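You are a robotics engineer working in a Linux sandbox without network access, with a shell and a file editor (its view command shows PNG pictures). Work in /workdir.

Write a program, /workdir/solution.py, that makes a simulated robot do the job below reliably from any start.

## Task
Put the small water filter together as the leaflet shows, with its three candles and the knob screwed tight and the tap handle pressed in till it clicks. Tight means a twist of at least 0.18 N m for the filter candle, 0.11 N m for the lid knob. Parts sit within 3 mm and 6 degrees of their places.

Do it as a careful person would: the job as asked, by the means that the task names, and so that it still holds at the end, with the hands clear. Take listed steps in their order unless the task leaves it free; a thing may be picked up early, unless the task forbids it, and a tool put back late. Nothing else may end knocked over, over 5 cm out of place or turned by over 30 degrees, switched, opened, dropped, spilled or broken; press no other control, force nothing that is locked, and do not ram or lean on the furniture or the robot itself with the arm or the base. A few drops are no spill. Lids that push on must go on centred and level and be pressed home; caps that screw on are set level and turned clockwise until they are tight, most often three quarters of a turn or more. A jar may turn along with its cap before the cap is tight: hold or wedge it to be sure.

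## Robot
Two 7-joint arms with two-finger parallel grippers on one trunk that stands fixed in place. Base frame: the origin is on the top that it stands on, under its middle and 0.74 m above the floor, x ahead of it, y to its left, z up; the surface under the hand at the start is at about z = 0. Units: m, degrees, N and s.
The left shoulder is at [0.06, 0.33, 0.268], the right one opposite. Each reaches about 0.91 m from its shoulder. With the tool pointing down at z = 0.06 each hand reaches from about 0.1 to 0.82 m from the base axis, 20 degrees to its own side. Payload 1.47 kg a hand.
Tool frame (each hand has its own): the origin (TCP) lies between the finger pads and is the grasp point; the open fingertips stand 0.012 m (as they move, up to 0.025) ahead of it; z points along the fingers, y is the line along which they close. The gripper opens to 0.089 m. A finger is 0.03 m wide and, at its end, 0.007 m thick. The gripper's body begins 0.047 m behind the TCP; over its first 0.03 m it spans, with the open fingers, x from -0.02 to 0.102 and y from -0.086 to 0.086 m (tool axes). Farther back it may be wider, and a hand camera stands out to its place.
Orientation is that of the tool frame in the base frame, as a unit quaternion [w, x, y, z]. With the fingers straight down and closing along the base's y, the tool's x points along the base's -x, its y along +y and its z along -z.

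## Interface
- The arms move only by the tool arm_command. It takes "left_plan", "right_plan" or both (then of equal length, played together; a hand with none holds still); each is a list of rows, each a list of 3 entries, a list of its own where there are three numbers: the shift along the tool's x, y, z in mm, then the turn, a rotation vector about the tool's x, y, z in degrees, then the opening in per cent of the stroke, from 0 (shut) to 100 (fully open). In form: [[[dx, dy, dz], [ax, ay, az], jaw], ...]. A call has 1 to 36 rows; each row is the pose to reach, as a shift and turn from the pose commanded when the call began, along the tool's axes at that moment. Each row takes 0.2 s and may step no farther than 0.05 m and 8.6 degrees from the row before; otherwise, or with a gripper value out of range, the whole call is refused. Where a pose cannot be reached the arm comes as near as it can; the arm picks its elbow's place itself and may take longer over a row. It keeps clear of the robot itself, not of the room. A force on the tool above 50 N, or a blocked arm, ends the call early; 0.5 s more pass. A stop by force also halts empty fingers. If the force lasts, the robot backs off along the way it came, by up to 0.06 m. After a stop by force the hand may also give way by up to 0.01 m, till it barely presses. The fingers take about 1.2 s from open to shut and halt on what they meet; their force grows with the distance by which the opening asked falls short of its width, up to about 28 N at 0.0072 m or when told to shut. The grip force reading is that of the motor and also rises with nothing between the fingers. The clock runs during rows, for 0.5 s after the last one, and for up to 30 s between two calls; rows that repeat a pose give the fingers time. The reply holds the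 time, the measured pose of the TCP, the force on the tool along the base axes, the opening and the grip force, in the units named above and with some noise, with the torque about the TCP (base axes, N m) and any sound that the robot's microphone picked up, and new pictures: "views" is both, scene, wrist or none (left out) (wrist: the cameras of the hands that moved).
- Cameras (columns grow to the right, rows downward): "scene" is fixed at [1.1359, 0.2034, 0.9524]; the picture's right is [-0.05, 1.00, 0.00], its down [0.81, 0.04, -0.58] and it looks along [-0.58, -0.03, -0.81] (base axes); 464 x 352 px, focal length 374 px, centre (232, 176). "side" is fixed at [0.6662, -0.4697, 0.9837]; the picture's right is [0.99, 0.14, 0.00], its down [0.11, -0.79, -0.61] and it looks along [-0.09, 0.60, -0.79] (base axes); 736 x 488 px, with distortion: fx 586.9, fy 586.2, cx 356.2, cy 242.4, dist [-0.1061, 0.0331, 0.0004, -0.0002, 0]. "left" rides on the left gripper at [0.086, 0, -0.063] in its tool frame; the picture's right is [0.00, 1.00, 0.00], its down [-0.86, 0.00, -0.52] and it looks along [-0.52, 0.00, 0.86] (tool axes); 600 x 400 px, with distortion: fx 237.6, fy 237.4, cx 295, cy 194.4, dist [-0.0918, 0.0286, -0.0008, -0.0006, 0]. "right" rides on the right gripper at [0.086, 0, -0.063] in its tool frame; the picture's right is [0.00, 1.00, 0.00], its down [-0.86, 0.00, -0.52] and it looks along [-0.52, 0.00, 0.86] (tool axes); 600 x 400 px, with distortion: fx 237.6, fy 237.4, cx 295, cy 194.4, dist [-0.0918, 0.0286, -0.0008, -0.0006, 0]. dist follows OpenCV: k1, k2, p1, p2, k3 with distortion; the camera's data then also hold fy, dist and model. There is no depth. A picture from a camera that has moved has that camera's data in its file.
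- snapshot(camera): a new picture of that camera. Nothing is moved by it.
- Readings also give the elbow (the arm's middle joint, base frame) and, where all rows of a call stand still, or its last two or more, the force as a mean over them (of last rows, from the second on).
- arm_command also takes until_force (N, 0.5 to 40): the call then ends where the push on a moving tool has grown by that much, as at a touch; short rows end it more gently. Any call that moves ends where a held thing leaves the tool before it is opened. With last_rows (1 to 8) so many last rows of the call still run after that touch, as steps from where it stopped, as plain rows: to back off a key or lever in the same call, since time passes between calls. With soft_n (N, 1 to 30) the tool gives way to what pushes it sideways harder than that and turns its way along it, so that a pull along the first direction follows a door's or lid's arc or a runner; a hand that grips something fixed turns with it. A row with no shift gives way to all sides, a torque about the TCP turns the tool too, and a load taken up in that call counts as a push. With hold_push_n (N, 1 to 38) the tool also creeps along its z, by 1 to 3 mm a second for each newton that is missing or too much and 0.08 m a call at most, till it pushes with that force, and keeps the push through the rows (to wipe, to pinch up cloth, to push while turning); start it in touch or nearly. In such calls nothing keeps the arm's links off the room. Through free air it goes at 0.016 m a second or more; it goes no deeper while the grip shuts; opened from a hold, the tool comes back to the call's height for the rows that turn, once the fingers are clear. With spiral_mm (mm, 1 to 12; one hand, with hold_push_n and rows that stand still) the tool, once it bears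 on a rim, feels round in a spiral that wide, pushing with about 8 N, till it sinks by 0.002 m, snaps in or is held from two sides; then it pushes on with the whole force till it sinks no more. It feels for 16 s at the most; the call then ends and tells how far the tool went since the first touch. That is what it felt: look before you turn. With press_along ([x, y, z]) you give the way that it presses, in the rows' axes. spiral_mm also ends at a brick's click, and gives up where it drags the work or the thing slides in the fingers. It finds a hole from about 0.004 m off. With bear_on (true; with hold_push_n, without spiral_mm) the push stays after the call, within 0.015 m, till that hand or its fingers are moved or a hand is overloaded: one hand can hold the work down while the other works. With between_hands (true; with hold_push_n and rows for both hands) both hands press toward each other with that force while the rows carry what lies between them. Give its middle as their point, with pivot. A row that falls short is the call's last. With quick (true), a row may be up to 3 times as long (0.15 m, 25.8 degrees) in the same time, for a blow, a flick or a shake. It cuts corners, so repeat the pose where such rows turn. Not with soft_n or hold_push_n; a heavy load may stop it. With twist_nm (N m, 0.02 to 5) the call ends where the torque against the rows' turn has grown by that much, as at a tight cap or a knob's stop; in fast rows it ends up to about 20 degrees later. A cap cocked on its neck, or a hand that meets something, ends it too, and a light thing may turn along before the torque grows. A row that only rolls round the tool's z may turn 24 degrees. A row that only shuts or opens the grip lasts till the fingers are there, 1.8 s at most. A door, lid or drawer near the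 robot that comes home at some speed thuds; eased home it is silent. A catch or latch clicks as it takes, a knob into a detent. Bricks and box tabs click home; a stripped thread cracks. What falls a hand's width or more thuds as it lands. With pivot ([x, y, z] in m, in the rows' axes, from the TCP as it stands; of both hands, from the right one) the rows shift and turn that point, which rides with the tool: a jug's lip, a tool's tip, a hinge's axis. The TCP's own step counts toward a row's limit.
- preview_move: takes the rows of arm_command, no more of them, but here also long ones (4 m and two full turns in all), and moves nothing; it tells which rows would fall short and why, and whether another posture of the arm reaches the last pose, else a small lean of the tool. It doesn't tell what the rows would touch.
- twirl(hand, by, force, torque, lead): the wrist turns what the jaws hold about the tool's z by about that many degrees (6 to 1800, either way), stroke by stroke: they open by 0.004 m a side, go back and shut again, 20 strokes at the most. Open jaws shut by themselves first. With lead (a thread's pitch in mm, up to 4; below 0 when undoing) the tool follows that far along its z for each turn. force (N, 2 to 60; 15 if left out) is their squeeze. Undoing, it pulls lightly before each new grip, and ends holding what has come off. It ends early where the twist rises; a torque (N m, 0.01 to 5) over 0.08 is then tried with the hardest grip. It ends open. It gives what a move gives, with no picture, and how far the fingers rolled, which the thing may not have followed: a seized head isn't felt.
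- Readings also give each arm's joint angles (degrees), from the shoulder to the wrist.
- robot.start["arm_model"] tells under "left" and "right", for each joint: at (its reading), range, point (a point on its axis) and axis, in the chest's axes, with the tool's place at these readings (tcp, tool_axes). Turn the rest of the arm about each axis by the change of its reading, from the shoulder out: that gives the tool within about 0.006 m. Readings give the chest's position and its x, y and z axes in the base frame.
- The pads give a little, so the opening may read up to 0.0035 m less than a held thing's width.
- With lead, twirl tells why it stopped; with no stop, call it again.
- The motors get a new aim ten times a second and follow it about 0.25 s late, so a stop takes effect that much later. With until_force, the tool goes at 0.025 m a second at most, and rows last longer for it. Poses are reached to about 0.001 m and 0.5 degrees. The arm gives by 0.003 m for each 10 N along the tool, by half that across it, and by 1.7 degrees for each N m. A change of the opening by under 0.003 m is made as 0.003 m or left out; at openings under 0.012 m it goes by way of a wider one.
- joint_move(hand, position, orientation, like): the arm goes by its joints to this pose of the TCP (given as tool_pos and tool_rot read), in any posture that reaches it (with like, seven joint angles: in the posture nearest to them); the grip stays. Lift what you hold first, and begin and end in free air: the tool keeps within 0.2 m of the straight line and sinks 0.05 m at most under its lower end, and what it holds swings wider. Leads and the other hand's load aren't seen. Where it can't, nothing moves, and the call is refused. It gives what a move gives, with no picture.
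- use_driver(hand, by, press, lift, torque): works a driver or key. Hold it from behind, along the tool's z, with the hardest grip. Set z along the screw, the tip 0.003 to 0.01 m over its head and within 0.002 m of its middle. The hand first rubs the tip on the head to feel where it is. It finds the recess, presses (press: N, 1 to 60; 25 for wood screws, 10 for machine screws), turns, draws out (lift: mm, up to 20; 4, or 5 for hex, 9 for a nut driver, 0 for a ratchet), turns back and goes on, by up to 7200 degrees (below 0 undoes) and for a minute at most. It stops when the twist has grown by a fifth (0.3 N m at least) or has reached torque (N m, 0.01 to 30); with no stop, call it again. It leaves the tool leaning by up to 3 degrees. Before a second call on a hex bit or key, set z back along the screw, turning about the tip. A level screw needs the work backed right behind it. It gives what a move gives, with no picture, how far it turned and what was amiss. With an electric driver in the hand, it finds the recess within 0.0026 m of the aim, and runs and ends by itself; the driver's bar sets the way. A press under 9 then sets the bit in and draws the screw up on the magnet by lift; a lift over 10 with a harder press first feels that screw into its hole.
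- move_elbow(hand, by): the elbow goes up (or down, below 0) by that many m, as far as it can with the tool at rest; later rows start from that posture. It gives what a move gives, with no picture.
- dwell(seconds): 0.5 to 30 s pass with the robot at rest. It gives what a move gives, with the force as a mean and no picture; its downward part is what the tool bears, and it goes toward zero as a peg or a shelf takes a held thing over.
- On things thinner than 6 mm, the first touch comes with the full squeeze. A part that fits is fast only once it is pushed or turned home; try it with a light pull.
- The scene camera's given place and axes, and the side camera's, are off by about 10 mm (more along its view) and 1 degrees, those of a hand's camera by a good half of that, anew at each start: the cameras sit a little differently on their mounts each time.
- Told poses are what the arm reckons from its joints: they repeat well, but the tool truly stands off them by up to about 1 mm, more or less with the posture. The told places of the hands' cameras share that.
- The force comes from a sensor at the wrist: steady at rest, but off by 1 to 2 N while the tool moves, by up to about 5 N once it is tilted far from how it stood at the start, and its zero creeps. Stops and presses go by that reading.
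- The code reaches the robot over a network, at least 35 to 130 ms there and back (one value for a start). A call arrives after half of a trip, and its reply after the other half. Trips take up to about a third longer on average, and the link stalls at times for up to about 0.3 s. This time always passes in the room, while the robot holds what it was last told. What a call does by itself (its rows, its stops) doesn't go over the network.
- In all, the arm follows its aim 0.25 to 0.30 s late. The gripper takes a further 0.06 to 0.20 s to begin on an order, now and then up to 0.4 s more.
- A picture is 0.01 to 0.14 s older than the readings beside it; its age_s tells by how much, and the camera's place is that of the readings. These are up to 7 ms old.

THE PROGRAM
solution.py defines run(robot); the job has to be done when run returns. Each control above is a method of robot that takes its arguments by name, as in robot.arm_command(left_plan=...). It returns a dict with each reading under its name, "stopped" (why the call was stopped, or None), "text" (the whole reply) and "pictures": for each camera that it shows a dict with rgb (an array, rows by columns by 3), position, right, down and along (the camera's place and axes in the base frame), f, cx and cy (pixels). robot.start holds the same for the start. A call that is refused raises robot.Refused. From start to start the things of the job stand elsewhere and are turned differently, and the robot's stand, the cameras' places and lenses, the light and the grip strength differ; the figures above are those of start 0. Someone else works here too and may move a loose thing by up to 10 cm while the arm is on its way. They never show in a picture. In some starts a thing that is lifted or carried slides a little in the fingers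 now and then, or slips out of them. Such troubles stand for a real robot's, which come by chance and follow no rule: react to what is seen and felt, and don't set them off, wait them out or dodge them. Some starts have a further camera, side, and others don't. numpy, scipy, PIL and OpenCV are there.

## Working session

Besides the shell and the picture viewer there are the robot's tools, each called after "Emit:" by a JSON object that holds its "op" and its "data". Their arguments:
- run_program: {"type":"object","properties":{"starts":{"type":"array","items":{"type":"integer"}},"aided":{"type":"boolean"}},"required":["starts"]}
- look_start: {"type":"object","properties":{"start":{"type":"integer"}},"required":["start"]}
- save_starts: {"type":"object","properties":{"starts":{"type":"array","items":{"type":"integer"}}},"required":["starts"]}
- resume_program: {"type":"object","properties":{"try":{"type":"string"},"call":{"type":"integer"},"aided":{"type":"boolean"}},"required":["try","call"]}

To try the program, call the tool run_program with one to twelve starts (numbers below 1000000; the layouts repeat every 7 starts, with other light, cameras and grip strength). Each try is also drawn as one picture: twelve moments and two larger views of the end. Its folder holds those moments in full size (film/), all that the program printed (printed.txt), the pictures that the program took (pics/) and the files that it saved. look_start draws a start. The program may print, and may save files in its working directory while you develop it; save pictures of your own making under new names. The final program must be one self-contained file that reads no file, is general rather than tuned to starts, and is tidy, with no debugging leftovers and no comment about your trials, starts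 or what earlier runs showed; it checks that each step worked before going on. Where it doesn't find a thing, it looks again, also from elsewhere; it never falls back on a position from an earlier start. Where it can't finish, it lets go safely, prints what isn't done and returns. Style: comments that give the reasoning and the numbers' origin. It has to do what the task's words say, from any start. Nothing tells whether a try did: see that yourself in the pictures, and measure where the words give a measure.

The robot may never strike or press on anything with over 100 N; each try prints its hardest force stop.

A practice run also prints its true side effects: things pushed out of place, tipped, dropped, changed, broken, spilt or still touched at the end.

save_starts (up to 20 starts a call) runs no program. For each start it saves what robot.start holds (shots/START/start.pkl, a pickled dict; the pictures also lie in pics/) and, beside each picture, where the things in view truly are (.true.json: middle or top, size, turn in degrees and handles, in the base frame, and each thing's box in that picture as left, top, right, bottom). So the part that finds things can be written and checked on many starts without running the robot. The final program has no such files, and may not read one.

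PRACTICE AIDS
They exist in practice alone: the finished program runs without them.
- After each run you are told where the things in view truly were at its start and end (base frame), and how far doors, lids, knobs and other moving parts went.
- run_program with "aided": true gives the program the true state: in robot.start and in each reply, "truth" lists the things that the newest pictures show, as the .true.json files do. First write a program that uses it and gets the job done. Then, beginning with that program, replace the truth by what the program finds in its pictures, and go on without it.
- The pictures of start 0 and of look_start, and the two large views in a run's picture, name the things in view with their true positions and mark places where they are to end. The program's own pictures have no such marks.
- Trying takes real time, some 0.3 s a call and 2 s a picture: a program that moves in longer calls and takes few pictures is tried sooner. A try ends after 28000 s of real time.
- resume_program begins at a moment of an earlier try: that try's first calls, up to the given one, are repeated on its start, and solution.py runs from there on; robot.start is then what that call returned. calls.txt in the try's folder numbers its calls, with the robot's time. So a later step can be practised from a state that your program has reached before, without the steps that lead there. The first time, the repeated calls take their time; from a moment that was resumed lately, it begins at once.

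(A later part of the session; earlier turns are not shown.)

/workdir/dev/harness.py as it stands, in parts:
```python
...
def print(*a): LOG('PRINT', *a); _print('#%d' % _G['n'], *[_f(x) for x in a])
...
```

Emit:
{"op": "run_program", "data": {"starts": [20,21,22,23,26], "aided": true}}

```text
start 20: the program ran to its end; ended at 1276 s after 879 calls; force stops 0; side effects: none; picture: runs/034_start20/film.png
truly, at the start (base frame, m): small filter tank middle [0.396, 0.016, 0.068], turned 70.0 degrees; mineral cartridge middle [0.551, 0.414, 0.049], turned 148.0 degrees; candle plate middle [0.583, 0.251, 0.017], turned 135.0 degrees; candle seal middle [0.602, -0.034, 0.004], turned 20.0 degrees; candle seal middle [0.532, 0.097, 0.004], turned -82.0 degrees; candle seal middle [0.658, 0.006, 0.004], turned 130.0 degrees; large gasket middle [0.147, 0.087, 0.029], turned -43.0 degrees; upper chamber middle [0.235, -0.134, 0.058], turned -45.0 degrees; strainer middle [0.147, 0.087, 0.012], turned -43.0 degrees; small filter lid middle [0.696, 0.125, 0.022], turned -131.0 degrees; tap handle middle [0.475, 0.136, 0.018], turned -49.0 degrees; filter candle middle [0.688, 0.428, 0.043], turned 139.0 degrees; filter candle middle [0.632, 0.362, 0.043], turned 127.0 degrees; filter candle middle [0.449, 0.208, 0.043], turned -35.0 degrees; lid knob middle [0.527, 0.166, 0.011], turned -45.0 degrees; water filter leaflet middle [0.371, 0.51, 0.133], turned 57.0 degrees
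truly, at the end (base frame, m): small filter tank middle [0.395, 0.015, 0.068], turned 69.0 degrees; mineral cartridge middle [0.369, 0.025, 0.073], turned 120.0 degrees; candle plate middle [0.368, 0.026, 0.144], turned 67.0 degrees; candle seal middle [0.334, 0.04, 0.143], turned -131.0 degrees; candle seal middle [0.397, 0.048, 0.143], turned -5.0 degrees; candle seal middle [0.371, -0.009, 0.143], turned 78.0 degrees; large gasket middle [0.368, 0.027, 0.144], turned 23.0 degrees; upper chamber middle [0.368, 0.026, 0.206], turned 72.0 degrees; strainer middle [0.368, 0.026, 0.255], turned 57.0 degrees; small filter lid middle [0.367, 0.027, 0.281], turned -73.0 degrees; tap handle middle [0.479, -0.017, 0.064], turned -111.0 degrees; filter candle middle [0.372, -0.01, 0.19], turned 109.0 degrees; filter candle middle [0.335, 0.04, 0.19], turned 102.0 degrees; filter candle middle [0.397, 0.047, 0.19], turned -38.0 degrees; lid knob middle [0.367, 0.027, 0.301], turned -38.0 degrees
#399 candle 1: the fingers did not close on the part to be turned
end at 879 1275.8 real 1762

start 21: the program ran to its end; ended at 1109 s after 837 calls; force stops 0; side effects: none; picture: runs/034_start21/film.png
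truly, at the start (base frame, m): small filter tank middle [0.443, 0.085, 0.068], turned 53.0 degrees; mineral cartridge middle [0.588, 0.43, 0.049], turned 140.0 degrees; candle plate middle [0.619, 0.286, 0.017], turned 135.0 degrees; candle seal middle [0.594, -0.023, 0.004], turned 19.0 degrees; candle seal middle [0.598, 0.112, 0.004], turned -60.0 degrees; candle seal middle [0.654, 0.0, 0.004], turned 139.0 degrees; large gasket middle [0.177, 0.011, 0.029], turned -53.0 degrees; upper chamber middle [0.35, -0.079, 0.058], turned -53.0 degrees; strainer middle [0.177, 0.011, 0.012], turned -53.0 degrees; small filter lid middle [0.756, 0.162, 0.022], turned -137.0 degrees; tap handle middle [0.514, 0.242, 0.018], turned -60.0 degrees; filter candle middle [0.633, 0.504, 0.043], turned 162.0 degrees; filter candle middle [0.686, 0.452, 0.043], turned 159.0 degrees; filter candle middle [0.45, 0.276, 0.043], turned -55.0 degrees; lid knob middle [0.562, 0.202, 0.011], turned -45.0 degrees; water filter leaflet middle [0.4, 0.522, 0.133], turned 55.0 degrees
truly, at the end (base frame, m): small filter tank middle [0.443, 0.085, 0.068], turned 53.0 degrees; mineral cartridge middle [0.42, 0.103, 0.073], turned 96.0 degrees; candle plate middle [0.419, 0.102, 0.144], turned 53.0 degrees; candle seal middle [0.389, 0.124, 0.143], turned 119.0 degrees; candle seal middle [0.451, 0.117, 0.143], turned -36.0 degrees; candle seal middle [0.414, 0.067, 0.143], turned 70.0 degrees; large gasket middle [0.419, 0.101, 0.144], turned -73.0 degrees; upper chamber middle [0.418, 0.102, 0.206], turned 31.0 degrees; strainer middle [0.417, 0.102, 0.255], turned 43.0 degrees; small filter lid middle [0.417, 0.104, 0.281], turned -97.0 degrees; tap handle middle [0.514, 0.031,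 0.064], turned -127.0 degrees; filter candle middle [0.414, 0.067, 0.19], turned 132.0 degrees; filter candle middle [0.39, 0.124, 0.19], turned 154.0 degrees; filter candle middle [0.452, 0.116, 0.19], turned -53.0 degrees; lid knob middle [0.417, 0.104, 0.301], turned -18.0 degrees
end at 837 1108.9 real 1609

start 22: the program ran to its end; ended at 1166 s after 837 calls; force stops 0; side effects: none; picture: runs/034_start22/film.png
truly, at the start (base frame, m): small filter tank middle [0.424, 0.05, 0.068], turned 65.0 degrees; mineral cartridge middle [0.633, 0.467, 0.049], turned 148.0 degrees; candle plate middle [0.619, 0.286, 0.017], turned 135.0 degrees; candle seal middle [0.648, -0.002, 0.004], turned 18.0 degrees; candle seal middle [0.583, 0.133, 0.004], turned -44.0 degrees; candle seal middle [0.604, 0.065, 0.004], turned 164.0 degrees; large gasket middle [0.137, 0.055, 0.029], turned -43.0 degrees; upper chamber middle [0.296, -0.12, 0.058], turned -11.0 degrees; strainer middle [0.137, 0.055, 0.012], turned -43.0 degrees; small filter lid middle [0.729, 0.157, 0.022], turned -135.0 degrees; tap handle middle [0.508, 0.162, 0.018], turned -30.0 degrees; filter candle middle [0.759, 0.415, 0.043], turned 119.0 degrees; filter candle middle [0.712, 0.356, 0.043], turned 112.0 degrees; filter candle middle [0.455, 0.23, 0.043], turned -42.0 degrees; lid knob middle [0.562, 0.202, 0.011], turned -45.0 degrees; water filter leaflet middle [0.405, 0.482, 0.133], turned 46.0 degrees
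truly, at the end (base frame, m): small filter tank middle [0.423, 0.05, 0.068], turned 64.0 degrees; mineral cartridge middle [0.398, 0.062, 0.073], turned 106.0 degrees; candle plate middle [0.397, 0.062, 0.144], turned 64.0 degrees; candle seal middle [0.399, 0.027, 0.143], turned -33.0 degrees; candle seal middle [0.426, 0.083, 0.143], turned 15.0 degrees; candle seal middle [0.364, 0.078, 0.143], turned 3.0 degrees; large gasket middle [0.396, 0.062, 0.144], turned 27.0 degrees; upper chamber middle [0.397, 0.061, 0.206], turned 94.0 degrees; strainer middle [0.397, 0.061, 0.255], turned 67.0 degrees; small filter lid middle [0.396, 0.062, 0.281], turned -86.0 degrees; tap handle middle [0.504, 0.011, 0.064], turned -116.0 degrees; filter candle middle [0.4, 0.026, 0.19], turned 94.0 degrees; filter candle middle [0.364, 0.078, 0.19], turned 95.0 degrees; filter candle middle [0.426, 0.083, 0.19], turned -38.0 degrees; lid knob middle [0.396, 0.062, 0.301], turned -44.0 degrees
end at 837 1166.1 real 1645

start 23: the program ran to its end; ended at 1132 s after 843 calls; force stops 0; side effects: none; picture: runs/034_start23/film.png
truly, at the start (base frame, m): small filter tank middle [0.418, 0.039, 0.068], turned 50.0 degrees; mineral cartridge middle [0.671, 0.512, 0.049], turned 157.0 degrees; candle plate middle [0.619, 0.286, 0.017], turned 135.0 degrees; candle seal middle [0.667, 0.045, 0.004], turned 41.0 degrees; candle seal middle [0.602, -0.013, 0.004], turned -25.0 degrees; candle seal middle [0.612, 0.095, 0.004], turned 125.0 degrees; large gasket middle [0.163, 0.091, 0.029], turned -18.0 degrees; upper chamber middle [0.274, -0.117, 0.058], turned -38.0 degrees; strainer middle [0.163, 0.091, 0.012], turned -18.0 degrees; small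 filter lid middle [0.748, 0.156, 0.022], turned -136.0 degrees; tap handle middle [0.492, 0.141, 0.018], turned -34.0 degrees; filter candle middle [0.756, 0.392, 0.043], turned 128.0 degrees; filter candle middle [0.606, 0.437, 0.043], turned 122.0 degrees; filter candle middle [0.466, 0.204, 0.043], turned -74.0 degrees; lid knob middle [0.562, 0.202, 0.011], turned -45.0 degrees; water filter leaflet middle [0.383, 0.479, 0.133], turned 51.0 degrees
truly, at the end (base frame, m): small filter tank middle [0.418, 0.039, 0.068], turned 50.0 degrees; mineral cartridge middle [0.395, 0.058, 0.073], turned 101.0 degrees; candle plate middle [0.394, 0.058, 0.144], turned 50.0 degrees; candle seal middle [0.388, 0.022, 0.143], turned -35.0 degrees; candle seal middle [0.428, 0.07, 0.143], turned 28.0 degrees; candle seal middle [0.366, 0.082, 0.143], turned -43.0 degrees; large gasket middle [0.395, 0.059, 0.144], turned 29.0 degrees; upper chamber middle [0.395, 0.057, 0.206], turned 53.0 degrees; strainer middle [0.395, 0.058, 0.255], turned 69.0 degrees; small filter lid middle [0.394, 0.059, 0.281], turned -104.0 degrees; tap handle middle [0.486, -0.018, 0.064], turned -130.0 degrees; filter candle middle [0.388, 0.022, 0.19], turned 104.0 degrees; filter candle middle [0.367, 0.081, 0.19], turned 98.0 degrees; filter candle middle [0.428, 0.07, 0.19], turned -70.0 degrees; lid knob middle [0.394, 0.059, 0.301], turned -44.0 degrees
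end at 843 1132.0 real 1607

start 26: the program ran to its end; ended at 989 s after 739 calls; force stops 0; side effects: filter2 candle2 is still touched; picture: runs/034_start26/film.png
truly, at the start (base frame, m): small filter tank middle [0.44, 0.051, 0.068], turned 68.0 degrees; mineral cartridge middle [0.644, 0.496, 0.049], turned 159.0 degrees; candle plate middle [0.619, 0.286, 0.017], turned 135.0 degrees; candle seal middle [0.614, 0.008, 0.004], turned 43.0 degrees; candle seal middle [0.598, 0.11, 0.004], turned -32.0 degrees; candle seal middle [0.647, -0.031, 0.004], turned 116.0 degrees; large gasket middle [0.137, 0.069, 0.029], turned -30.0 degrees; upper chamber middle [0.325, -0.125, 0.058], turned -49.0 degrees; strainer middle [0.137, 0.069, 0.012], turned -30.0 degrees; small filter lid middle [0.743, 0.141, 0.022], turned -135.0 degrees; tap handle middle [0.515, 0.169, 0.018], turned -58.0 degrees; filter candle middle [0.738, 0.442, 0.043], turned 130.0 degrees; filter candle middle [0.561, 0.418, 0.043], turned 160.0 degrees; filter candle middle [0.386, 0.255, 0.043], turned -78.0 degrees; lid knob middle [0.562, 0.202, 0.011], turned -45.0 degrees; water filter leaflet middle [0.402, 0.496, 0.133], turned 42.0 degrees
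truly, at the end (base frame, m): small filter tank middle [0.441, 0.052, 0.068], turned 69.0 degrees; mineral cartridge middle [0.414, 0.062, 0.073], turned 122.0 degrees; candle plate middle [0.594, 0.305, 0.017], turned 74.0 degrees; candle seal middle [0.62, 0.33, 0.016], turned 119.0 degrees; candle seal middle [0.559, 0.315, 0.016], turned 152.0 degrees; candle seal middle [0.602, 0.27, 0.016], turned 129.0 degrees; large gasket middle [0.137, 0.069, 0.029], turned -30.0 degrees; upper chamber middle [0.325, -0.125, 0.058], turned -49.0 degrees; strainer middle [0.137, 0.069, 0.012], turned -30.0 degrees; small filter lid middle [0.743, 0.141, 0.022], turned -135.0 degrees; tap handle middle [0.524, 0.019, 0.064], turned -111.0 degrees; filter candle middle [0.738, 0.442, 0.043], turned 130.0 degrees; filter candle middle [0.62, 0.33, 0.068], turned 144.0 degrees; filter candle middle [0.386, 0.255, 0.043], turned -78.0 degrees; lid knob middle [0.562, 0.202, 0.011], turned -45.0 degrees; water filter leaflet middle [0.402, 0.496, 0.133], turned 42.0 degrees
#224 seal 1: the fingers did not close on the seal as they should
#228 seal 1: stopped in row 1 (left hand): the held thing left the tool
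#329 seal 2: stopped in row 4 (left hand): the held thing left the tool
#467 seal 3: the fingers did not close on the seal as they should
#579 candle 1: the candle is no longer where it was seen
#690 candle 1: the candle does not go into its seat
#699 candle 1: the hand does not get to its place
#709 candle 1: the hand does not get to its place
#719 candle 1: the hand does not get to its place
#729 candle 1: the hand does not get to its place
#729 Not done: candle 1, candle 2, candle 3, the plate's turn, the gasket, the chamber, the strainer, the lid, the knob
#737 clearing the hands: the hand does not get to its place
end at 739 989.1 real 1128
```

```bash
cd /workdir; sed 's/  */ /g' runs/034_start26/log.txt | awk -F'[# ]' '$2>=150 && $2<=335' | grep -v " lie \| stray " | cut -c1-210 | head -60
```

```text
#152 t216 TRUTH over cartridge off [-0.15 -0.16 -0.1 ] tool [-0.08 0.2 0.1 ] tilt 0 yaw 122
#153 t218 touch stopped in row 1 (left hand): UF [ 0.06 -0.49 0.5 ]
#165 t233 check tank 1 [-0.1 -0.2 0. ] [338.4 0. 0. ]
#165 t233 check cartridge 1 [-0.45 0.04 -0.95] [-31.4 0. 0. ]
#165 t233 seated [-0.04 -0.3 ] -0.9519
#165 t233 ===== 3 the candle plate
#175 t244 check tank 0.98 [ 0.32 -0.17 0. ] [338.4 0. 0. ]
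#180 t251 pick plate 1 [0.63 0.18] [618.8 286.2 0. 104.7 0. 0. ]
#189 t262 TRUTH held plate off [-0.02 0.09 -0. ] tool [-0.04 -0.08 0. ] tilt 0 yaw 135
#197 t272 TRUTH over plate off [0.58 0.43 0.5 ] tool [-0.32 -0.65 -0.5 ] tilt 0 yaw 70
#198 t274 touch stopped in row 1 (left hand): UF [ 0.27 -0.48 0.3 ]
#209 t288 check plate 1 [-0.21 0.59 -0.13] [40.4 0. -0.2]
#209 t288 seated [-0.22 0.09] -0.1328
#209 t288 ===== 4 seal 1
#212 t290 check plate 1 [0.23 0.11 0. ] [39.9 0. 0. ]
#212 t290 check stud 1 [-0.18 -0.15 0. ] [0. 0. 0.]
#217 t298 pick seal 1 [0.39 0.55] [597.6 109.8 0. -55.3 0. 0. ]
#224 t306 PRINT seal 1: the fingers did not close on the seal as they should
#228 t309 PRINT seal 1: stopped in row 1 (left hand): the held thing left the tool
#262 t356 found [('chamber', [324.0, -125.0], -1), ('gasket', [137.0, 69.0], -1), ('lid', [743.0, 141.0], -1), ('strainer', [139.0, 70.0], -1), ('candle', [386.0, 254.0], -1), ('candle', [561.0, 417.0], -1), ('
#266 t367 check plate 1 [-0.05 -0. 0. ] [40.1 0. 0. ]
#266 t367 check stud 1 [0.26 0.05 0. ] [0. 0. 0.]
#271 t374 pick seal 1 [0.06 0.7 ] [613.9 8. 0. -54.3 0. 0. ]
#280 t383 TRUTH held seal off [ 0.5 -0.38 -0. ] tool [ 0.62 0.03 -0. ] tilt 0 yaw 42
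#288 t393 TRUTH over seal off [0.09 0.3 0.4 ] tool [ 0.26 -0.17 -0.4 ] tilt 0 yaw 117
#289 t394 seal [ 0.5 0.2 -2.2] None
#296 t403 seal touched [ 0.1 -0.3 15.8]
#297 t404 seal pushed [ 0.1 0.2 15.3] [-0.4 0.6 4.8]
#298 t405 seal pushed [-0. 0.2 15.2] [-0.9 1.3 10.6]
#299 t406 seal pushed [-0.1 0.4 12. ] [ 0.4 -0.5 12.4]
#300 t407 seal pushed [-0.3 1. 7.9] [ 1.4 -0.3 12.4]
#301 t408 seal pushed [-0.9 1.2 3.9] [ 1.5 -0.7 12.7]
#302 t409 seal pushed [-1.4 1.5 0.1] [ 2. -1.7 14. ]
#303 t410 seal pushed [-1.4 1.5 0.1] [-0.7 0.2 22.2]
#309 t415 seal seen 1 0.2074
#309 t415 ===== 5 seal 2
#314 t424 check plate 0.98 [-1.2 1.1 0. ] [41.1 0. 0. ]
#314 t424 check stud 1 [-0.32 0.16 0. ] [0. 0. 0.]
#319 t432 pick seal 1 [0.3 0.44] [646.7 -31.3 0. -53.5 0. 0. ]
#328 t441 TRUTH held seal off [ 0.32 0.4 -0. ] tool [ 0.04 -0.51 -0. ] tilt 0 yaw 116
#329 t443 heard thud
#329 t443 PRINT seal 2: stopped in row 4 (left hand): the held thing left the tool
#331 t444 TRUTH trouble seal off [ 19. 5.3 -109.5] tool [ 13.7 -15.2 109.4] tilt 180 yaw 129
```

View /workdir/runs/034_start26/film.png

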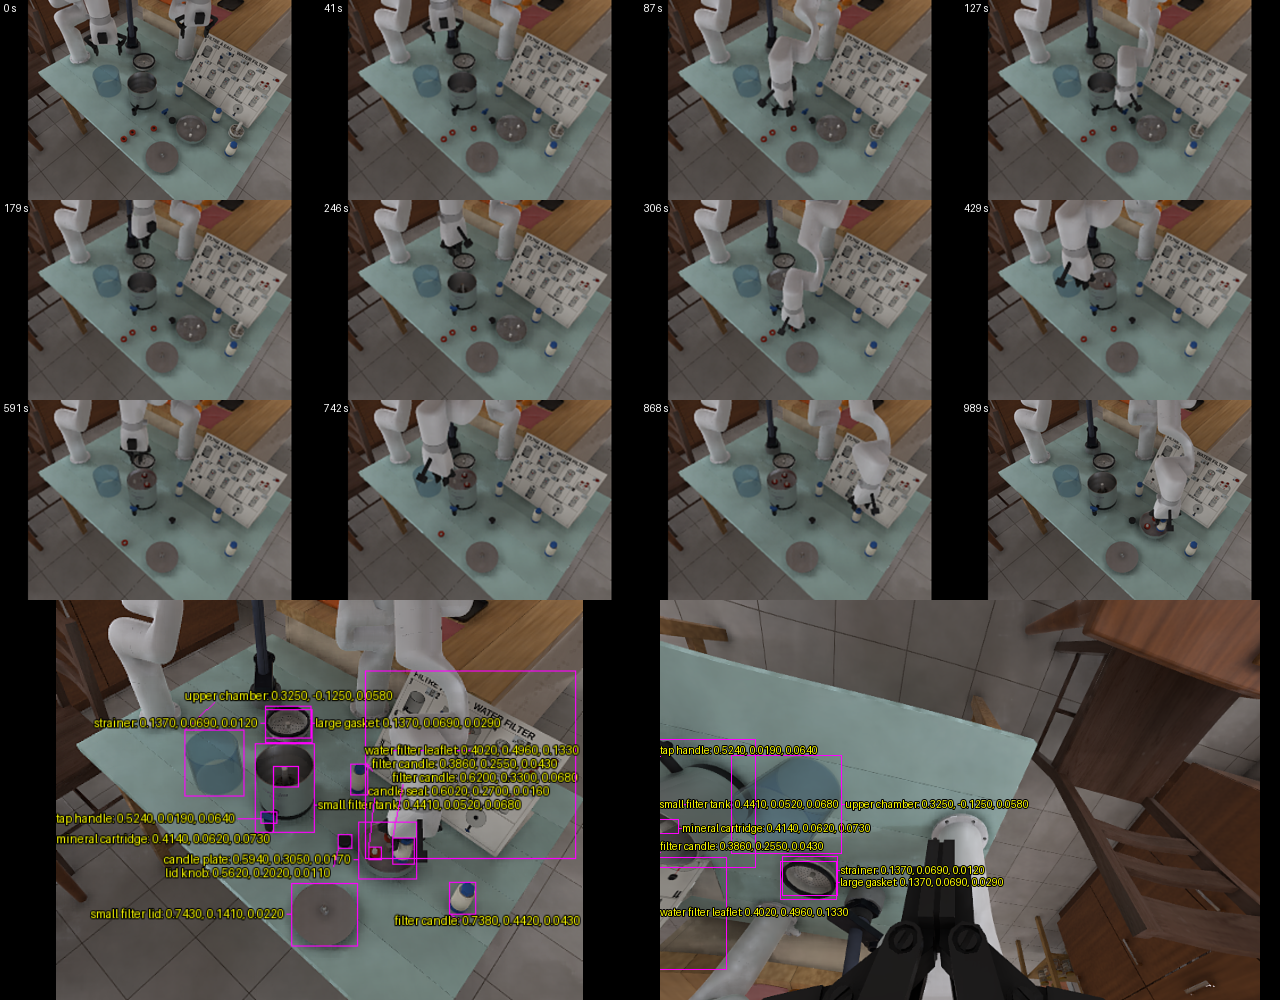

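```bash
cd /workdir; sed 's/  */ /g' runs/034_start26/log.txt | awk -F'[# ]' '$2>=440 && $2<=700' | grep -v " lie \| stray \|seal pushed" | cut -c1-170 | head -70; grep "^#22[2-9] \|^#46[5-9] " runs/034_start26/moves.txt | cut -c1-170
```

```text
#461 t640 pick seal 1 [0.51 0.23] [666.5 -26.5 0. 95.7 0. 0. ]
#467 t646 PRINT seal 3: the fingers did not close on the seal as they should
#501 t693 found [('chamber', [324.0, -125.0], -1), ('gasket', [137.0, 69.0], -1), ('lid', [743.0, 140.0], -1), ('strainer', [139.0, 70.0], -1), ('candle', [738.0, 441.0],
#505 t706 check plate 1 [-0.01 -0.11 0. ] [39.4 0. 0. ]
#505 t706 check stud 1 [ 0.02 -0.2 0. ] [0. 0. 0.]
#530 t746 pick seal 1 [-0.04 0.05] [619.3 -45. 0. 250. 0. 0. ]
#537 t754 TRUTH held seal off [ 0.08 0.14 -0. ] tool [-0.1 -0.12 0. ] tilt 180 yaw 133
#546 t765 TRUTH over seal off [ 0.05 0.05 -0.1 ] tool [-0.04 -0.06 0.1 ] tilt 180 yaw 123
#547 t766 seal [ 0.6 -0.7 -1.7] stopped in row 1 (left hand): UF
#556 t777 seal touched [-0. -0.4 17.1]
#569 t789 seal seen 1 0.1074
#569 t789 ===== 7 candle 1
#574 t796 check plate 1 [0.2 0.83 0. ] [39.5 0. 0. ]
#574 t796 check stud 1 [-0.04 0.02 0. ] [0. 0. 0.]
#579 t802 pick candle 0.5 [ 0.34 -0.42] [386.3 253.8 0. 7.9 0. 0. ]
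#579 t802 PRINT candle 1: the candle is no longer where it was seen
#613 t848 found [('chamber', [324.0, -125.0], -1), ('gasket', [137.0, 69.0], -1), ('lid', [742.0, 140.0], -1), ('strainer', [139.0, 70.0], -1), ('candle', [561.0, 416.0],
#617 t857 check plate 1 [-0.07 0.08 0. ] [39. 0. 0.]
#617 t857 check stud 1 [-0.07 -0.06 0. ] [0. 0. 0.]
#622 t863 pick candle 1 [0.6 1.3] [561.3 417.4 0. 40.2 0. 0. ]
#631 t874 TRUTH held candle off [-0.23 0.08 -0. ] tool [-0.21 -0.12 0. ] tilt 0 yaw 160
#639 t883 TRUTH over candle off [-0.4 0.2 -4.5] tool [-0.5 -0.1 4.5] tilt 0 yaw 144
#640 t884 touch stopped in row 1 (left hand): UF [0.1 0.3 5.1]
#641 t885 pushed [0.1 0.3 5.1] [-1. 1.2 3.9] [0.06 0.15 0.03]
#644 t888 touch stopped in row 1 (left hand): UF [0.9 1.1 5.3]
#645 t889 pushed [0.8 1. 5.3] [-1. 1.8 5.4] [-0.01 0.2 0.04]
#648 t892 touch stopped in row 1 (left hand): UF [0. 0.6 5.1]
#649 t893 pushed [0. 0.6 5.1] [1.3 1.3 4.9] [-0.02 0.11 -0.01]
#652 t896 touch stopped in row 1 (left hand): UF [-1.3 0.7 5.8]
#653 t897 pushed [-0.9 0.5 5.2] [2.8 1.1 4.9] [-0.04 0.2 0. ]
#656 t900 touch stopped in row 1 (left hand): UF [-0.6 0. 5.2]
#657 t901 pushed [-0.6 -0.2 5.2] [1. 4. 5.2] [-0.14 0.01 0. ]
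#660 t904 touch stopped in row 1 (left hand): UF [ 0.2 -1.7 5.2]
#661 t905 pushed [ 0.2 -1.8 5.1] [1.2 4. 4.8] [-0.04 0.14 0.01]
#664 t908 touch stopped in row 1 (left hand): UF [ 1.4 -1.5 5.1]
#665 t909 pushed [ 0.9 -0.7 5.1] [-1.2 1.8 5.6] [-0.04 0.07 0. ]
#668 t911 touch stopped in row 1 (left hand): UF [0.6 1.6 5.3]
#669 t912 pushed [0.7 1.4 5.2] [ 2. -2.3 4.2] [0.02 0.18 0.01]
#672 t915 touch stopped in row 1 (left hand): UF [-1.1 2.1 5.4]
#673 t916 pushed [-0.9 2. 5.1] [ 3.7 -0.9 4.2] [-0.01 0.14 0.04]
#676 t919 touch stopped in row 1 (left hand): UF [-1.4 0.8 5.7]
#677 t920 pushed [-1. 0.9 5.1] [4.9 3. 3.7] [-0.07 0.22 -0.01]
#680 t923 touch stopped in row 1 (left hand): UF [-0.2 -0.7 5.6]
#681 t924 pushed [ 0.3 -1. 5.3] [1.7 3.9 3.5] [-0.25 0.22 0. ]
#684 t927 touch stopped in row 1 (left hand): UF [ 1.5 -1.7 5. ]
#685 t928 pushed [ 1.7 -1.8 5. ] [-1.9 2.1 5. ] [-0.04 0.12 -0.01]
#688 t931 touch stopped in row 1 (left hand): UF [2.1 1.2 5. ]
#689 t932 pushed [2.3 1. 5.1] [-1.8 1.5 5. ] [-0.03 0.11 0.02]
#690 t933 PRINT candle 1: the candle does not go into its seat
#692 t934 TRUTH trouble candle off [-0.2 -0.2 -5.1] tool [-0.2 0.2 5.1] tilt 0 yaw 144
#694 t936 set down [619.6 329.9 71.8] 70 1000 [ 0. 28.1 0. 106.2 0. 45.7 -2.9]
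#699 t943 PRINT candle 1: the hand does not get to its place
#222 t302.9 arm_command l  [597.3 109.7  42.3] o43.9 g0.0 F[0.5, 0.4, -0.3] M[-0.06, 0.09, 0.02] j7 -12.2  
#223 t304.2 arm_command l {'until_force': 4} [598.4 110.1  26.6] o43.9 g0.1 F[0.2, 0.2, 0.2] M[-0.03, 0.03, 0.01] j7 -12.6  
#224 t305.6 arm_command l  [598.1 110.   26.4] o26.1 g19.5 F[0.1, 0.3, 0.7] M[-0.06, 0.07, 0.01] j7 -12.5  
#225 t306.6 dwell l  [598.1 110.   26.2] o34.7 g0.1 F[0.4, 0.2, 0.1] M[-0.02, 0.06, 0.01] j7 -12.5  
#227 t307.7 dwell l  [598.1 110.   26.3] o32.3 g0.0 F[0.3, 0.3, 0.0] M[-0.04, 0.04, 0.01] j7 -12.5  
#228 t308.9 arm_command l  [598.2 110.   52.5] o24.8 g19.1 F[0.4, 0.1, 0.1] M[-0.02, 0.07, 0.0] j7 -12.6 stopped in row 1 (left hand): the held thing left the tool 
#229 t310.0 dwell l  [598.1 110.2  52.2] o26.7 g0.0 F[0.5, 0.2, 0.0] M[-0.03, 0.09, 0.0] j7 -12.6  
#465 t644.0 arm_command l  [662.3 -23.6  43.2] o43.9 g0.1 F[0.2, -0.2, 0.2] M[0.03, 0.04, 0.03] j7 -3.8  
#466 t645.1 arm_command l {'until_force': 4} [662.5 -24.   28. ] o43.9 g0.0 F[0.2, -0.3, 0.1] M[0.05, 0.05, 0.03] j7 -3.2  
#467 t646.3 arm_command l  [662.6 -24.   27.9] o27.1 g0.1 F[0.2, -0.3, 0.0] M[0.06, 0.04, 0.02] j7 -3.2  
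#468 t647.4 dwell l  [662.6 -24.   28. ] o27.1 g0.0 F[0.2, -0.3, 0.0] M[0.06, 0.04, 0.02] j7 -3.2  
```

```bash
cd /workdir; grep "^#6\(3[7-9]\|4[0-9]\|8[6-9]\|9[0-8]\) " runs/034_start26/moves.txt | sed 's/  */ /g; s/arm_command/ac/; s/stopped in row . (left hand)://' | cut -c1-150; grep "^ *\(22[3-8]\)\b" runs/034_start26/calls.txt | cut -c1-250; grep -h "TRUTH over" runs/02[5-9]*/log.txt runs/031*/log.txt runs/034*/log.txt | sed 's/  */ /g; s/\[ /[/g' | awk '{gsub(/[\[\]]/,""); if ($9<-1.3 || $9>1.5) print $5,$7,$8,$9}' | tr '\n' ';'
```

```text
#637 t881.6 ac l [441. 84.6 240.5] o38.3 g26.4 F[0.2, 0.7, -1.0] M[-0.08, 0.05, 0.02] j7 29.7 
#638 t882.6 dwell l [441. 84.6 240.2] o38.3 g26.1 F[0.3, 0.6, -1.0] M[-0.08, 0.07, 0.02] j7 29.7 
#640 t884.1 ac l {'until_force': 4} [441. 85.2 228.8] o38.3 g25.9 F[0.2, 0.4, 0.4] M[0.03, 0.1, 0.02] j7 30.1  UF 
#641 t885.3 ac l {'hold_push_n': 5} [441. 85.2 228.8] o38.3 g26.5 F[-1.0, 1.2, 3.9] M[0.06, 0.15, 0.03] j7 30.1 
#642 t886.3 ac l [440.7 85.3 228.8] o38.3 g26.1 F[2.2, 0.4, 2.4] M[0.04, 0.1, 0.01] j7 30.1 
#643 t887.1 ac l [440.8 85.4 228.9] o38.3 g26.6 F[1.8, -0.2, -3.4] M[-0.07, -0.16, 0.04] j7 29.5 
#644 t888.2 ac l {'until_force': 4} [441.8 86. 229. ] o38.3 g26.2 F[0.4, 0.5, -0.1] M[-0.07, 0.11, 0.04] j7 29.4  UF 
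#645 t889.4 ac l {'hold_push_n': 5} [441.7 85.9 229. ] o38.3 g26.2 F[-1.0, 1.8, 5.4] M[-0.01, 0.2, 0.04] j7 29.4 
#646 t890.1 ac l [441.7 85.9 229. ] o38.3 g26.4 F[0.2, 1.0, 2.4] M[-0.05, 0.13, 0.04] j7 29.4 
#647 t891.0 ac l [440. 86. 229.7] o38.3 g27.0 F[3.1, -0.5, -2.7] M[-0.14, -0.13, 0.03] j7 29.9 
#648 t892.0 ac l {'until_force': 4} [440.9 85.5 228.8] o38.3 g26.5 F[0.5, 0.8, 0.7] M[-0.09, 0.02, 0.01] j7 29.9  UF 
#649 t893.2 ac l {'hold_push_n': 5} [440.9 85.5 228.8] o38.3 g26.3 F[1.3, 1.3, 4.9] M[-0.02, 0.11, -0.01] j7 29.9 
#686 t928.7 ac l [442.5 83.1 228.7] o38.3 g26.6 F[1.4, 1.0, 2.9] M[-0.06, 0.11, -0.01] j7 30.0 
#687 t929.6 ac l [442.6 86.2 228.7] o38.3 g26.3 F[0.2, -0.6, -1.9] M[-0.11, 0.03, 0.03] j7 29.7 
#688 t930.7 ac l {'until_force': 4} [443. 86.1 228.7] o38.3 g26.0 F[-0.1, 0.1, -0.1] M[-0.08, 0.0, 0.03] j7 29.7  UF 
#689 t931.9 ac l {'hold_push_n': 5} [443.2 85.9 228.8] o38.3 g26.2 F[-1.8, 1.5, 5.0] M[-0.03, 0.11, 0.02] j7 29.7 
#690 t932.6 ac l [442.9 85.9 228.8] o38.3 g26.6 F[2.0, 0.4, 2.1] M[-0.05, 0.02, 0.02] j7 29.7 
#691 t933.7 dwell l [442.7 86. 228.8] o38.3 g26.4 F[2.2, 0.6, 2.6] M[-0.07, 0.0, 0.03] j7 29.7 
#693 t934.8 dwell l [442.7 86. 228.8] o38.3 g26.5 F[2.2, 0.6, 2.5] M[-0.07, 0.0, 0.03] j7 29.7 
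#694 t936.2 ac l [443.4 86.3 360.3] o38.3 g26.8 F[0.6, 0.7, -2.9] M[-0.05, 0.04, 0.02] j7 29.4 
#695 t938.2 joint_move l [620. 331.2 361.1] o38.3 g26.4 F[0.5, 0.8, -2.9] M[-0.06, 0.04, 0.02] j7 -3.2 
#696 t940.4 ac l [620.8 327.5 101.5] o38.3 g26.6 F[0.2, 0.7, 4.0] M[-0.05, 0.15, 0.0] j7 -2.9 
#697 t941.4 dwell l [620.8 327.4 101.5] o38.3 g26.2 F[-0.2, 0.8, 4.1] M[-0.05, 0.14, 0.0] j7 -2.9 
#698 t942.2 ac l [620.7 327.5 101.5] o38.3 g26.6 F[-1.9, -2.7, 11.7] M[-0.05, 0.34, 0.0] j7 -2.8 
223 304.2 s arm_command
224 305.6 s arm_command
225 306.6 s dwell
226 306.7 s snapshot
227 307.7 s dwell
228 308.9 s arm_command
handle -0.3 0.5 -2.8;gasket -1.4 0.1 -3.5;handle 0.8 -0.7 -3.9;plate 0.2 -0.3 -2.4;chamber 0.4 -0.7 -2.4;cartridge -0.7 -0.2 -4.9;gasket 0.1 0.3 -3.2;lid -0.9 -0.6 -2.;candle -0.4 0.2 -4.5;
```

```bash
cd /workdir; python3 - <<'E'
import glob,re
for run in sorted(glob.glob('runs/0[23]*_start*')):
    if run<'runs/028' or not glob.glob(run+'/moves.txt'): continue
    M={int(l.split()[0][1:]):l for l in open(run+'/moves.txt')}; out=[]
    for l in open(run+'/log.txt'):
        if ' pick seal ' in l:
            n=int(l.split()[0][1:]); ks=[k for k in sorted(M) if n<k<n+14]
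            u=[k for k in ks if 'until_force' in M[k]]
            if not u: continue
            seq=[re.search(r' o([\d.]+) g([-\d.]+)',M[k]).groups() for k in ks if k>u[0]]
            seq=[s for s in seq if float(s[0])<42][:3]
            out.append(','.join(f'{a}/{float(b):.0f}' for a,b in seq))
    if out: print(run[5:],' | '.join(out))
E
grep -h " touch \| pushed \[" runs/028*/log.txt runs/031*/log.txt runs/034_start2[0-3]/log.txt -B1 | grep -A1 "over candle\|over knob" | grep " touch " | sed 's/.*\[//; s/\]//' | awk '{printf "%s ",$3}'
```

```text
028_start1 28.8/4,28.8/4,28.8/4 | 28.8/4,28.8/5,28.8/4 | 28.8/4,28.8/4,28.8/4
028_start6 28.5/2,28.5/4,28.5/3 | 28.8/4,28.8/3,28.8/3 | 28.5/5,28.5/4,28.5/5
028_start7 28.0/2,28.0/2,28.0/2 | 28.8/4,28.8/4,28.8/3 | 28.5/5,28.5/4,28.5/4
030_start1 28.8/5,28.8/5,28.8/5
030_start3 28.8/4,28.8/4,28.8/4
030_start4 28.3/4,28.3/4,28.3/4
030_start5 28.1/2,28.1/3,28.1/3
031_start14 28.1/2,28.1/2,28.1/2 | 26.6/0,26.6/0,26.6/0 | 28.5/3,28.5/4,28.5/4 | 28.1/2,28.5/2,28.1/2
031_start17 28.8/3,28.8/3,28.8/4 | 28.0/3,28.0/2,28.0/3 | 28.8/3,28.8/3,28.8/4
031_start18 28.9/4,28.9/4,28.9/3 | 28.1/3,28.5/4,28.5/4 | 28.5/3,28.9/3,28.5/3
032_start1 
032_start3 28.0/5,28.4/3,28.4/3
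032_start4 28.9/3,28.9/4,28.9/4
032_start5 28.8/4,28.8/4,28.8/3
033_start1 
033_start3 28.0/3
033_start4 28.9/4,28.9/4,28.9/4
033_start5 28.4/2,28.4/3,28.4/3
034_start20 28.4/3,28.4/3,28.4/3 | 28.4/2,27.9/4,27.9/4 | 28.8/5,28.8/4,28.8/5
034_start21 28.4/2,28.4/4,28.4/4 | 28.0/4,28.0/5,28.0/4 | 28.0/10,28.4/5,28.4/5
034_start22 28.9/4,28.9/4,28.9/4 | 28.9/4,28.9/5,28.9/4 | 28.5/6,28.5/6,28.5/6
034_start23 28.8/3,28.8/4,28.8/4 | 28.5/4,28.5/4,28.5/4 | 28.8/3,28.8/3,28.8/3
034_start26 26.1/20,34.7/0,32.3/0 | 28.4/3,28.4/4,28.4/3 | 27.7/11,37.0/0,27.7/0 | 28.7/5,28.7/5,28.7/5 | 27.1/0,27.1/0,27.1/0 | 28.7/5,28.4/4,28.4/4
0.1 0.1 -0.2 -0.5 0.4 0. 0. 0.2 0.2 0. -0.4 0.1 0.1 0.4 -0.9 0.3 -0.1 -0.4 -0.6 -0. 0.1 -0. 6.7 0.1 -0.1 0.1 -0.8 0.3 -0.1 0.1 -0.9 0.1 0. 0.3 -0.6 0.3 0.3 0.4 -0.7 
```

```bash
cd /workdir; sed 's/  */ /g' runs/034_start20/log.txt | awk -F'[# ]' '$2>=375 && $2<=450' | grep -v " lie \| stray \|seal pushed" | cut -c1-170 | head -24;  grep "^#39[2-9] " runs/034_start20/moves.txt | sed 's/  */ /g; s/arm_command/ac/; s/stopped in row . (left hand)://' | cut -c1-150; grep -h " pick " runs/034*/log.txt runs/031*/log.txt | awk '$5<0.9{print $4,$5}' | tr '\n' ';'; grep -h " check " runs/034*/log.txt | sed 's/tap handle/handle/' | awk '$5<0.85{print $4,$5}' | tr '\n' ';'
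```

```text
#377 t522 TRUTH held candle off [ 0.86 -0.44 -0. ] tool [0.95 0.2 0. ] tilt 0 yaw -35
#385 t533 TRUTH over candle off [ 1. -0.5 -0. ] tool [1.1 0.3 0. ] tilt 0 yaw -30
#386 t535 touch stopped in row 1 (left hand): UF [ 1.1 -0.9 0.1]
#388 t539 started [395.2 50.1 224. ] [-0.3 -1.4 3.1] [-0.18 0.04 0.03]
#394 t548 check candle 0.75 [ 0.68 -0.16 0. ] [-4.7 0. 0. ]
#397 t553 regrip 60 0.0275 [395.7 49. 250.4] [-0.3 -0.2 0.4] [0.04 0.02 0. ]
#399 t555 PRINT candle 1: the fingers did not close on the part to be turned
#433 t603 found [('chamber', [234.0, -133.0], -1), ('gasket', [147.0, 88.0], -1), ('lid', [695.0, 125.0], -1), ('strainer', [149.0, 89.0], -1), ('candle', [631.0, 361.0],
#436 t610 check candle 1 [ 0.3 -0.61 0. ] [30. 0. 0.]
#439 t616 regrip 59.77 0.024 [396.3 48.2 250.5] [ 0. -0.1 0.3] [ 0.02 -0.01 0. ]
#441 t621 stroke None [397.4 49.1 249.3] [2.5 1.7 7.6] [0.18 0.08 0.02]
#446 t628 regrip 299.6 0.024 [396.1 49.2 249.1] [-0.1 0. -0.2] [ 0. -0.05 -0.01]
#448 t634 stroke None [394.1 49.5 247.9] [-2.9 1.5 9.9] [0.18 0.14 0.03]
#392 t547.1 joint_move l [395.7 -24.7 328.9] o46.9 g0.0 F[-0.3, 0.0, -0.1] M[0.01, -0.05, 0.0] j7 136.9 
#393 t548.2 dwell l [395.7 -24.5 329. ] o46.9 g0.0 F[-0.2, -0.1, -0.2] M[0.02, -0.03, -0.01] j7 136.8 
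#395 t549.8 ac l [394.8 49.4 281. ] o36.7 g0.0 F[-0.1, -0.1, -0.1] M[0.03, -0.03, 0.0] j7 124.4 
#396 t551.7 ac l {'until_force': 4} [395.7 49. 250.1] o36.7 g0.0 F[0.0, -0.2, -0.3] M[0.03, 0.01, 0.0] j7 124.5 
#397 t553.0 ac l [395.7 49. 250.4] o27.5 g28.1 F[-0.3, -0.2, 0.4] M[0.04, 0.02, 0.0] j7 124.5 
#398 t553.9 ac l [395.7 49. 250.4] o27.5 g27.8 F[-0.3, -0.1, 0.3] M[0.02, 0.02, 0.0] j7 124.5 
#399 t555.2 ac l [395.7 49. 250.3] o37.6 g0.1 F[0.1, -0.3, 0.0] M[0.04, 0.03, 0.0] j7 124.5 
handle 0.75;candle 0.6875;plate 0.8333;handle 0.875;candle 0.5;knob 0.8462;handle 0.8333;handle 0.875;candle 0.75;plate 0.76;candle 0.83;plate 0.78;plate 0.78;tank 0.83;plate 0.79;candle 0.79;plate 0.78;plate 0.77;tank 0.83;tank 0.83;plate 0.76;candle 0.78;candle 0.79;plate 0.78;plate 0.75;plate 0.78;candle 0.71;plate 0.77;plate 0.77;tank 0.71;
```

```bash
cd /workdir; ls; ls src dev; wc -l src/*; cat dev/mk.sh; cat dev/harness.py
```

```text
dev
pics
runs
shots
solution.py
src
start0
tmp
dev:
cal0.pkl
cal0.py
cal25.pkl
drop.py
drop2.py
drop3.py
e1.py
e10.py
e11.py
e12.py
e13.py
e14.py
e15.py
e16.py
e2.py
e3.py
e4.py
e5.py
e6.py
e7.py
e8.py
e9.py
g.sh
geo.py
harness.py
kin.py
lib0.py
lib1.py
m1.py
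m2.py
m3.py
m4.py
mk.sh
mos.py
s1.py
sh.py
src_026
src_029
src_031
src_034
v1.py
v10.py
v11.py
v12.py
v2.py
v3.py
v4.py
v5.py
v6.py
v7.py
v8.py
v9.py
vt.py
w1.py
w2.py
w3.py
w4.py
w5.py
w6.py

src:
a_core.py
b_vision.py
c2_fallen.py
c_parts.py
d_bench.py
e_job.py
  253 src/a_core.py
  283 src/b_vision.py
  159 src/c2_fallen.py
  129 src/c_parts.py
  591 src/d_bench.py
  414 src/e_job.py
 1829 total
#!/bin/bash
# mk.sh [run step]: development build, optionally resuming at a step of an earlier run
cd /workdir
cat src/a_core.py src/b_vision.py src/c_parts.py src/c2_fallen.py src/d_bench.py src/e_job.py dev/harness.py > solution.py
if [ -n "$1" ]; then echo "FROM=('$1',$2)" >> solution.py; python3 -c "import pickle;print('call',pickle.load(open('runs/$1/state%02d.pk'%$2,'rb'))['n'])"; else echo "FROM=None" >> solution.py; fi
python3 -m pyflakes solution.py 2>/dev/null | head; python3 -c "exec(open('solution.py').read())"


# ---- development harness (not part of the final program) ----
import pickle, os, glob, traceback, time as _time
np.set_printoptions(precision=1, suppress=True, linewidth=220)
_G = dict(n=0, step='', job=None, log=None, label='', t=0)
def _f(x):
    if isinstance(x, np.ndarray) and x.shape == (6,): return str(np.r_[x[:3] * 1000, x[3:]])
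    if isinstance(x, np.ndarray) and x.size and abs(x).max() < 1: return np.array2string(x, precision=2)
    if isinstance(x, float): return '%.4g' % x
    if isinstance(x, str): return x.replace('the force on the tool changed by as much as was asked', 'UF').split('; the commanded')[0][:150]
    return str(x)
def LOG(*a):
    _G['log'].write('#%d t%.0f ' % (_G['n'], _G['t']) + ' '.join(_f(x) for x in a) + '\n'); _G['log'].flush()
_print = print
def print(*a): LOG('PRINT', *a); _print('#%d' % _G['n'], *[_f(x) for x in a])
def SNAP(label):
    _G['label'] = label; job = _G['job']; job.view()
def MARK(job, number, name):
    _G['step'] = '%02d' % number; LOG('=====', number, name)
    P = lambda p: (p.kind.name, p.pose.copy() if isinstance(p, Part) else (p.middle, p.heading, p.tilt))
    pickle.dump(dict(n=_G['n'], number=number, eye=dict(vars(job.eye)), leaflet=job.leaflet, tabletop=np.packbits(job.tabletop), loose=[P(p) for p in job.loose], built=[P(p) for p in job.built], jaw=(job.arm.jaw, job.right.jaw)), open('state%02d.pk' % number, 'wb'))
def RESUME(job):
    _G['job'] = job
    if not FROM: return 0
    s = pickle.load(open('/workdir/runs/%s/state%02d.pk' % FROM, 'rb')); K = {k.name: k for k in LOOSE + [TANK]}
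    vars(job.eye).update(s['eye']); job.leaflet = s['leaflet']; job.tabletop = np.unpackbits(s['tabletop'])[:job.tabletop.size].reshape(job.tabletop.shape) > 0; _G['n'] = s['n']
    job.rounds = 1; job.loose = [Part(K[n], p) if len(p) == 6 else Lying(K[n], *p) for n, p in s['loose']]; job.built = [Part(K[n], p) for n, p in s['built']]; job.tank = job.built[0]
    job.arm.call('dwell', seconds=.5); job.arm.jaw, job.right.jaw = s['jaw']
    for a in (job.arm, job.right): a.goal = (a.pos, a.rot)
    return FROM[1]
class _Proxy:
    def __init__(s, r): s._r = r; s.start = r.start; s.Refused = r.Refused; s.last = {}
    def __getattr__(s, name):
        def call(**kw):
            try: o = getattr(s._r, name)(**kw)
            except s._r.Refused as e: LOG('REFUSED', name, str(e)); raise
            _G['n'] += 1; _G['t'] = o.get('time_s', _G['t']); job = _G['job']
            if name == 'snapshot':
                f = '%04d_%s%s' % (_G['n'], _G['step'], _G['label'])
                held = job.held and (job.held.kind.name, job.held_foot, job.held_axes)
                pickle.dump(dict(pic=dict(o['pictures'][kw['camera']], tool=(job.arm.pos, job.arm.rot)), truth=o.get('truth'), state=dict(s.last), eye=dict(vars(job.eye)), held=held), open(f + '.pkl', 'wb'))
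                if _G['label'] and held and o.get('truth'):
                    T = [t for t in o['truth'] if t['name'].endswith({'candle': 'filter candle', 'lid': 'filter lid'}.get(held[0], held[0]))]
                    want = job.arm.pos + job.arm.rot @ (held[1] + held[2] @ (UP * job.held.kind.height / 2))
                    if T:
                        t = min(T, key=lambda t: norm(t['centre'] - want)); LOG('   TRUTH', _G['label'], held[0], 'off', (t['centre'] - want) * 1000, 'tool', job.arm.rot.T @ (t['centre'] - want) * 1000, 'tilt', t['tilt'], 'yaw', t['yaw'])
                _G['label'] = ''
            else:
                s.last.update({k: v for k, v in o.items() if k not in ('pictures', 'text', 'truth')})
                h = 'right' if 'right_plan' in kw or kw.get('hand') == 'right' else 'left'
                _G['calls'].write('#%d t%.1f %s %s %s %s o%.1f g%s F%s M%s j7 %s %s %s\n' % (_G['n'], _G['t'], name, h[0], {k: v for k, v in kw.items() if k in ('until_force', 'hold_push_n', 'twist_nm', 'spiral_mm')} or '', np.array(o[h + '_tool_pos']) * 1000, o[h + '_opening'] * 1000, o[h + '_grasp_force'], o[h + '_force'], o[h + '_moment'], o[h + '_joint angles'][6], _f(o['stopped'] or ''), o.get('heard') or '')); _G['calls'].flush()
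                if o.get('heard'): LOG('heard', o['heard'])
            return o
        return call
_run = run
def run(robot):
    _G['log'] = open('log.txt', 'w'); _G['calls'] = open('moves.txt', 'w'); t = _time.time()
    try: _run(_Proxy(robot))
    except Exception: LOG(traceback.format_exc().replace('\n', '\n ')[-1500:].encode()); _print('EXC', traceback.format_exc()[-500:])
    _print('end at', _G['n'], _G['t'], 'real', round(_time.time() - t))
```

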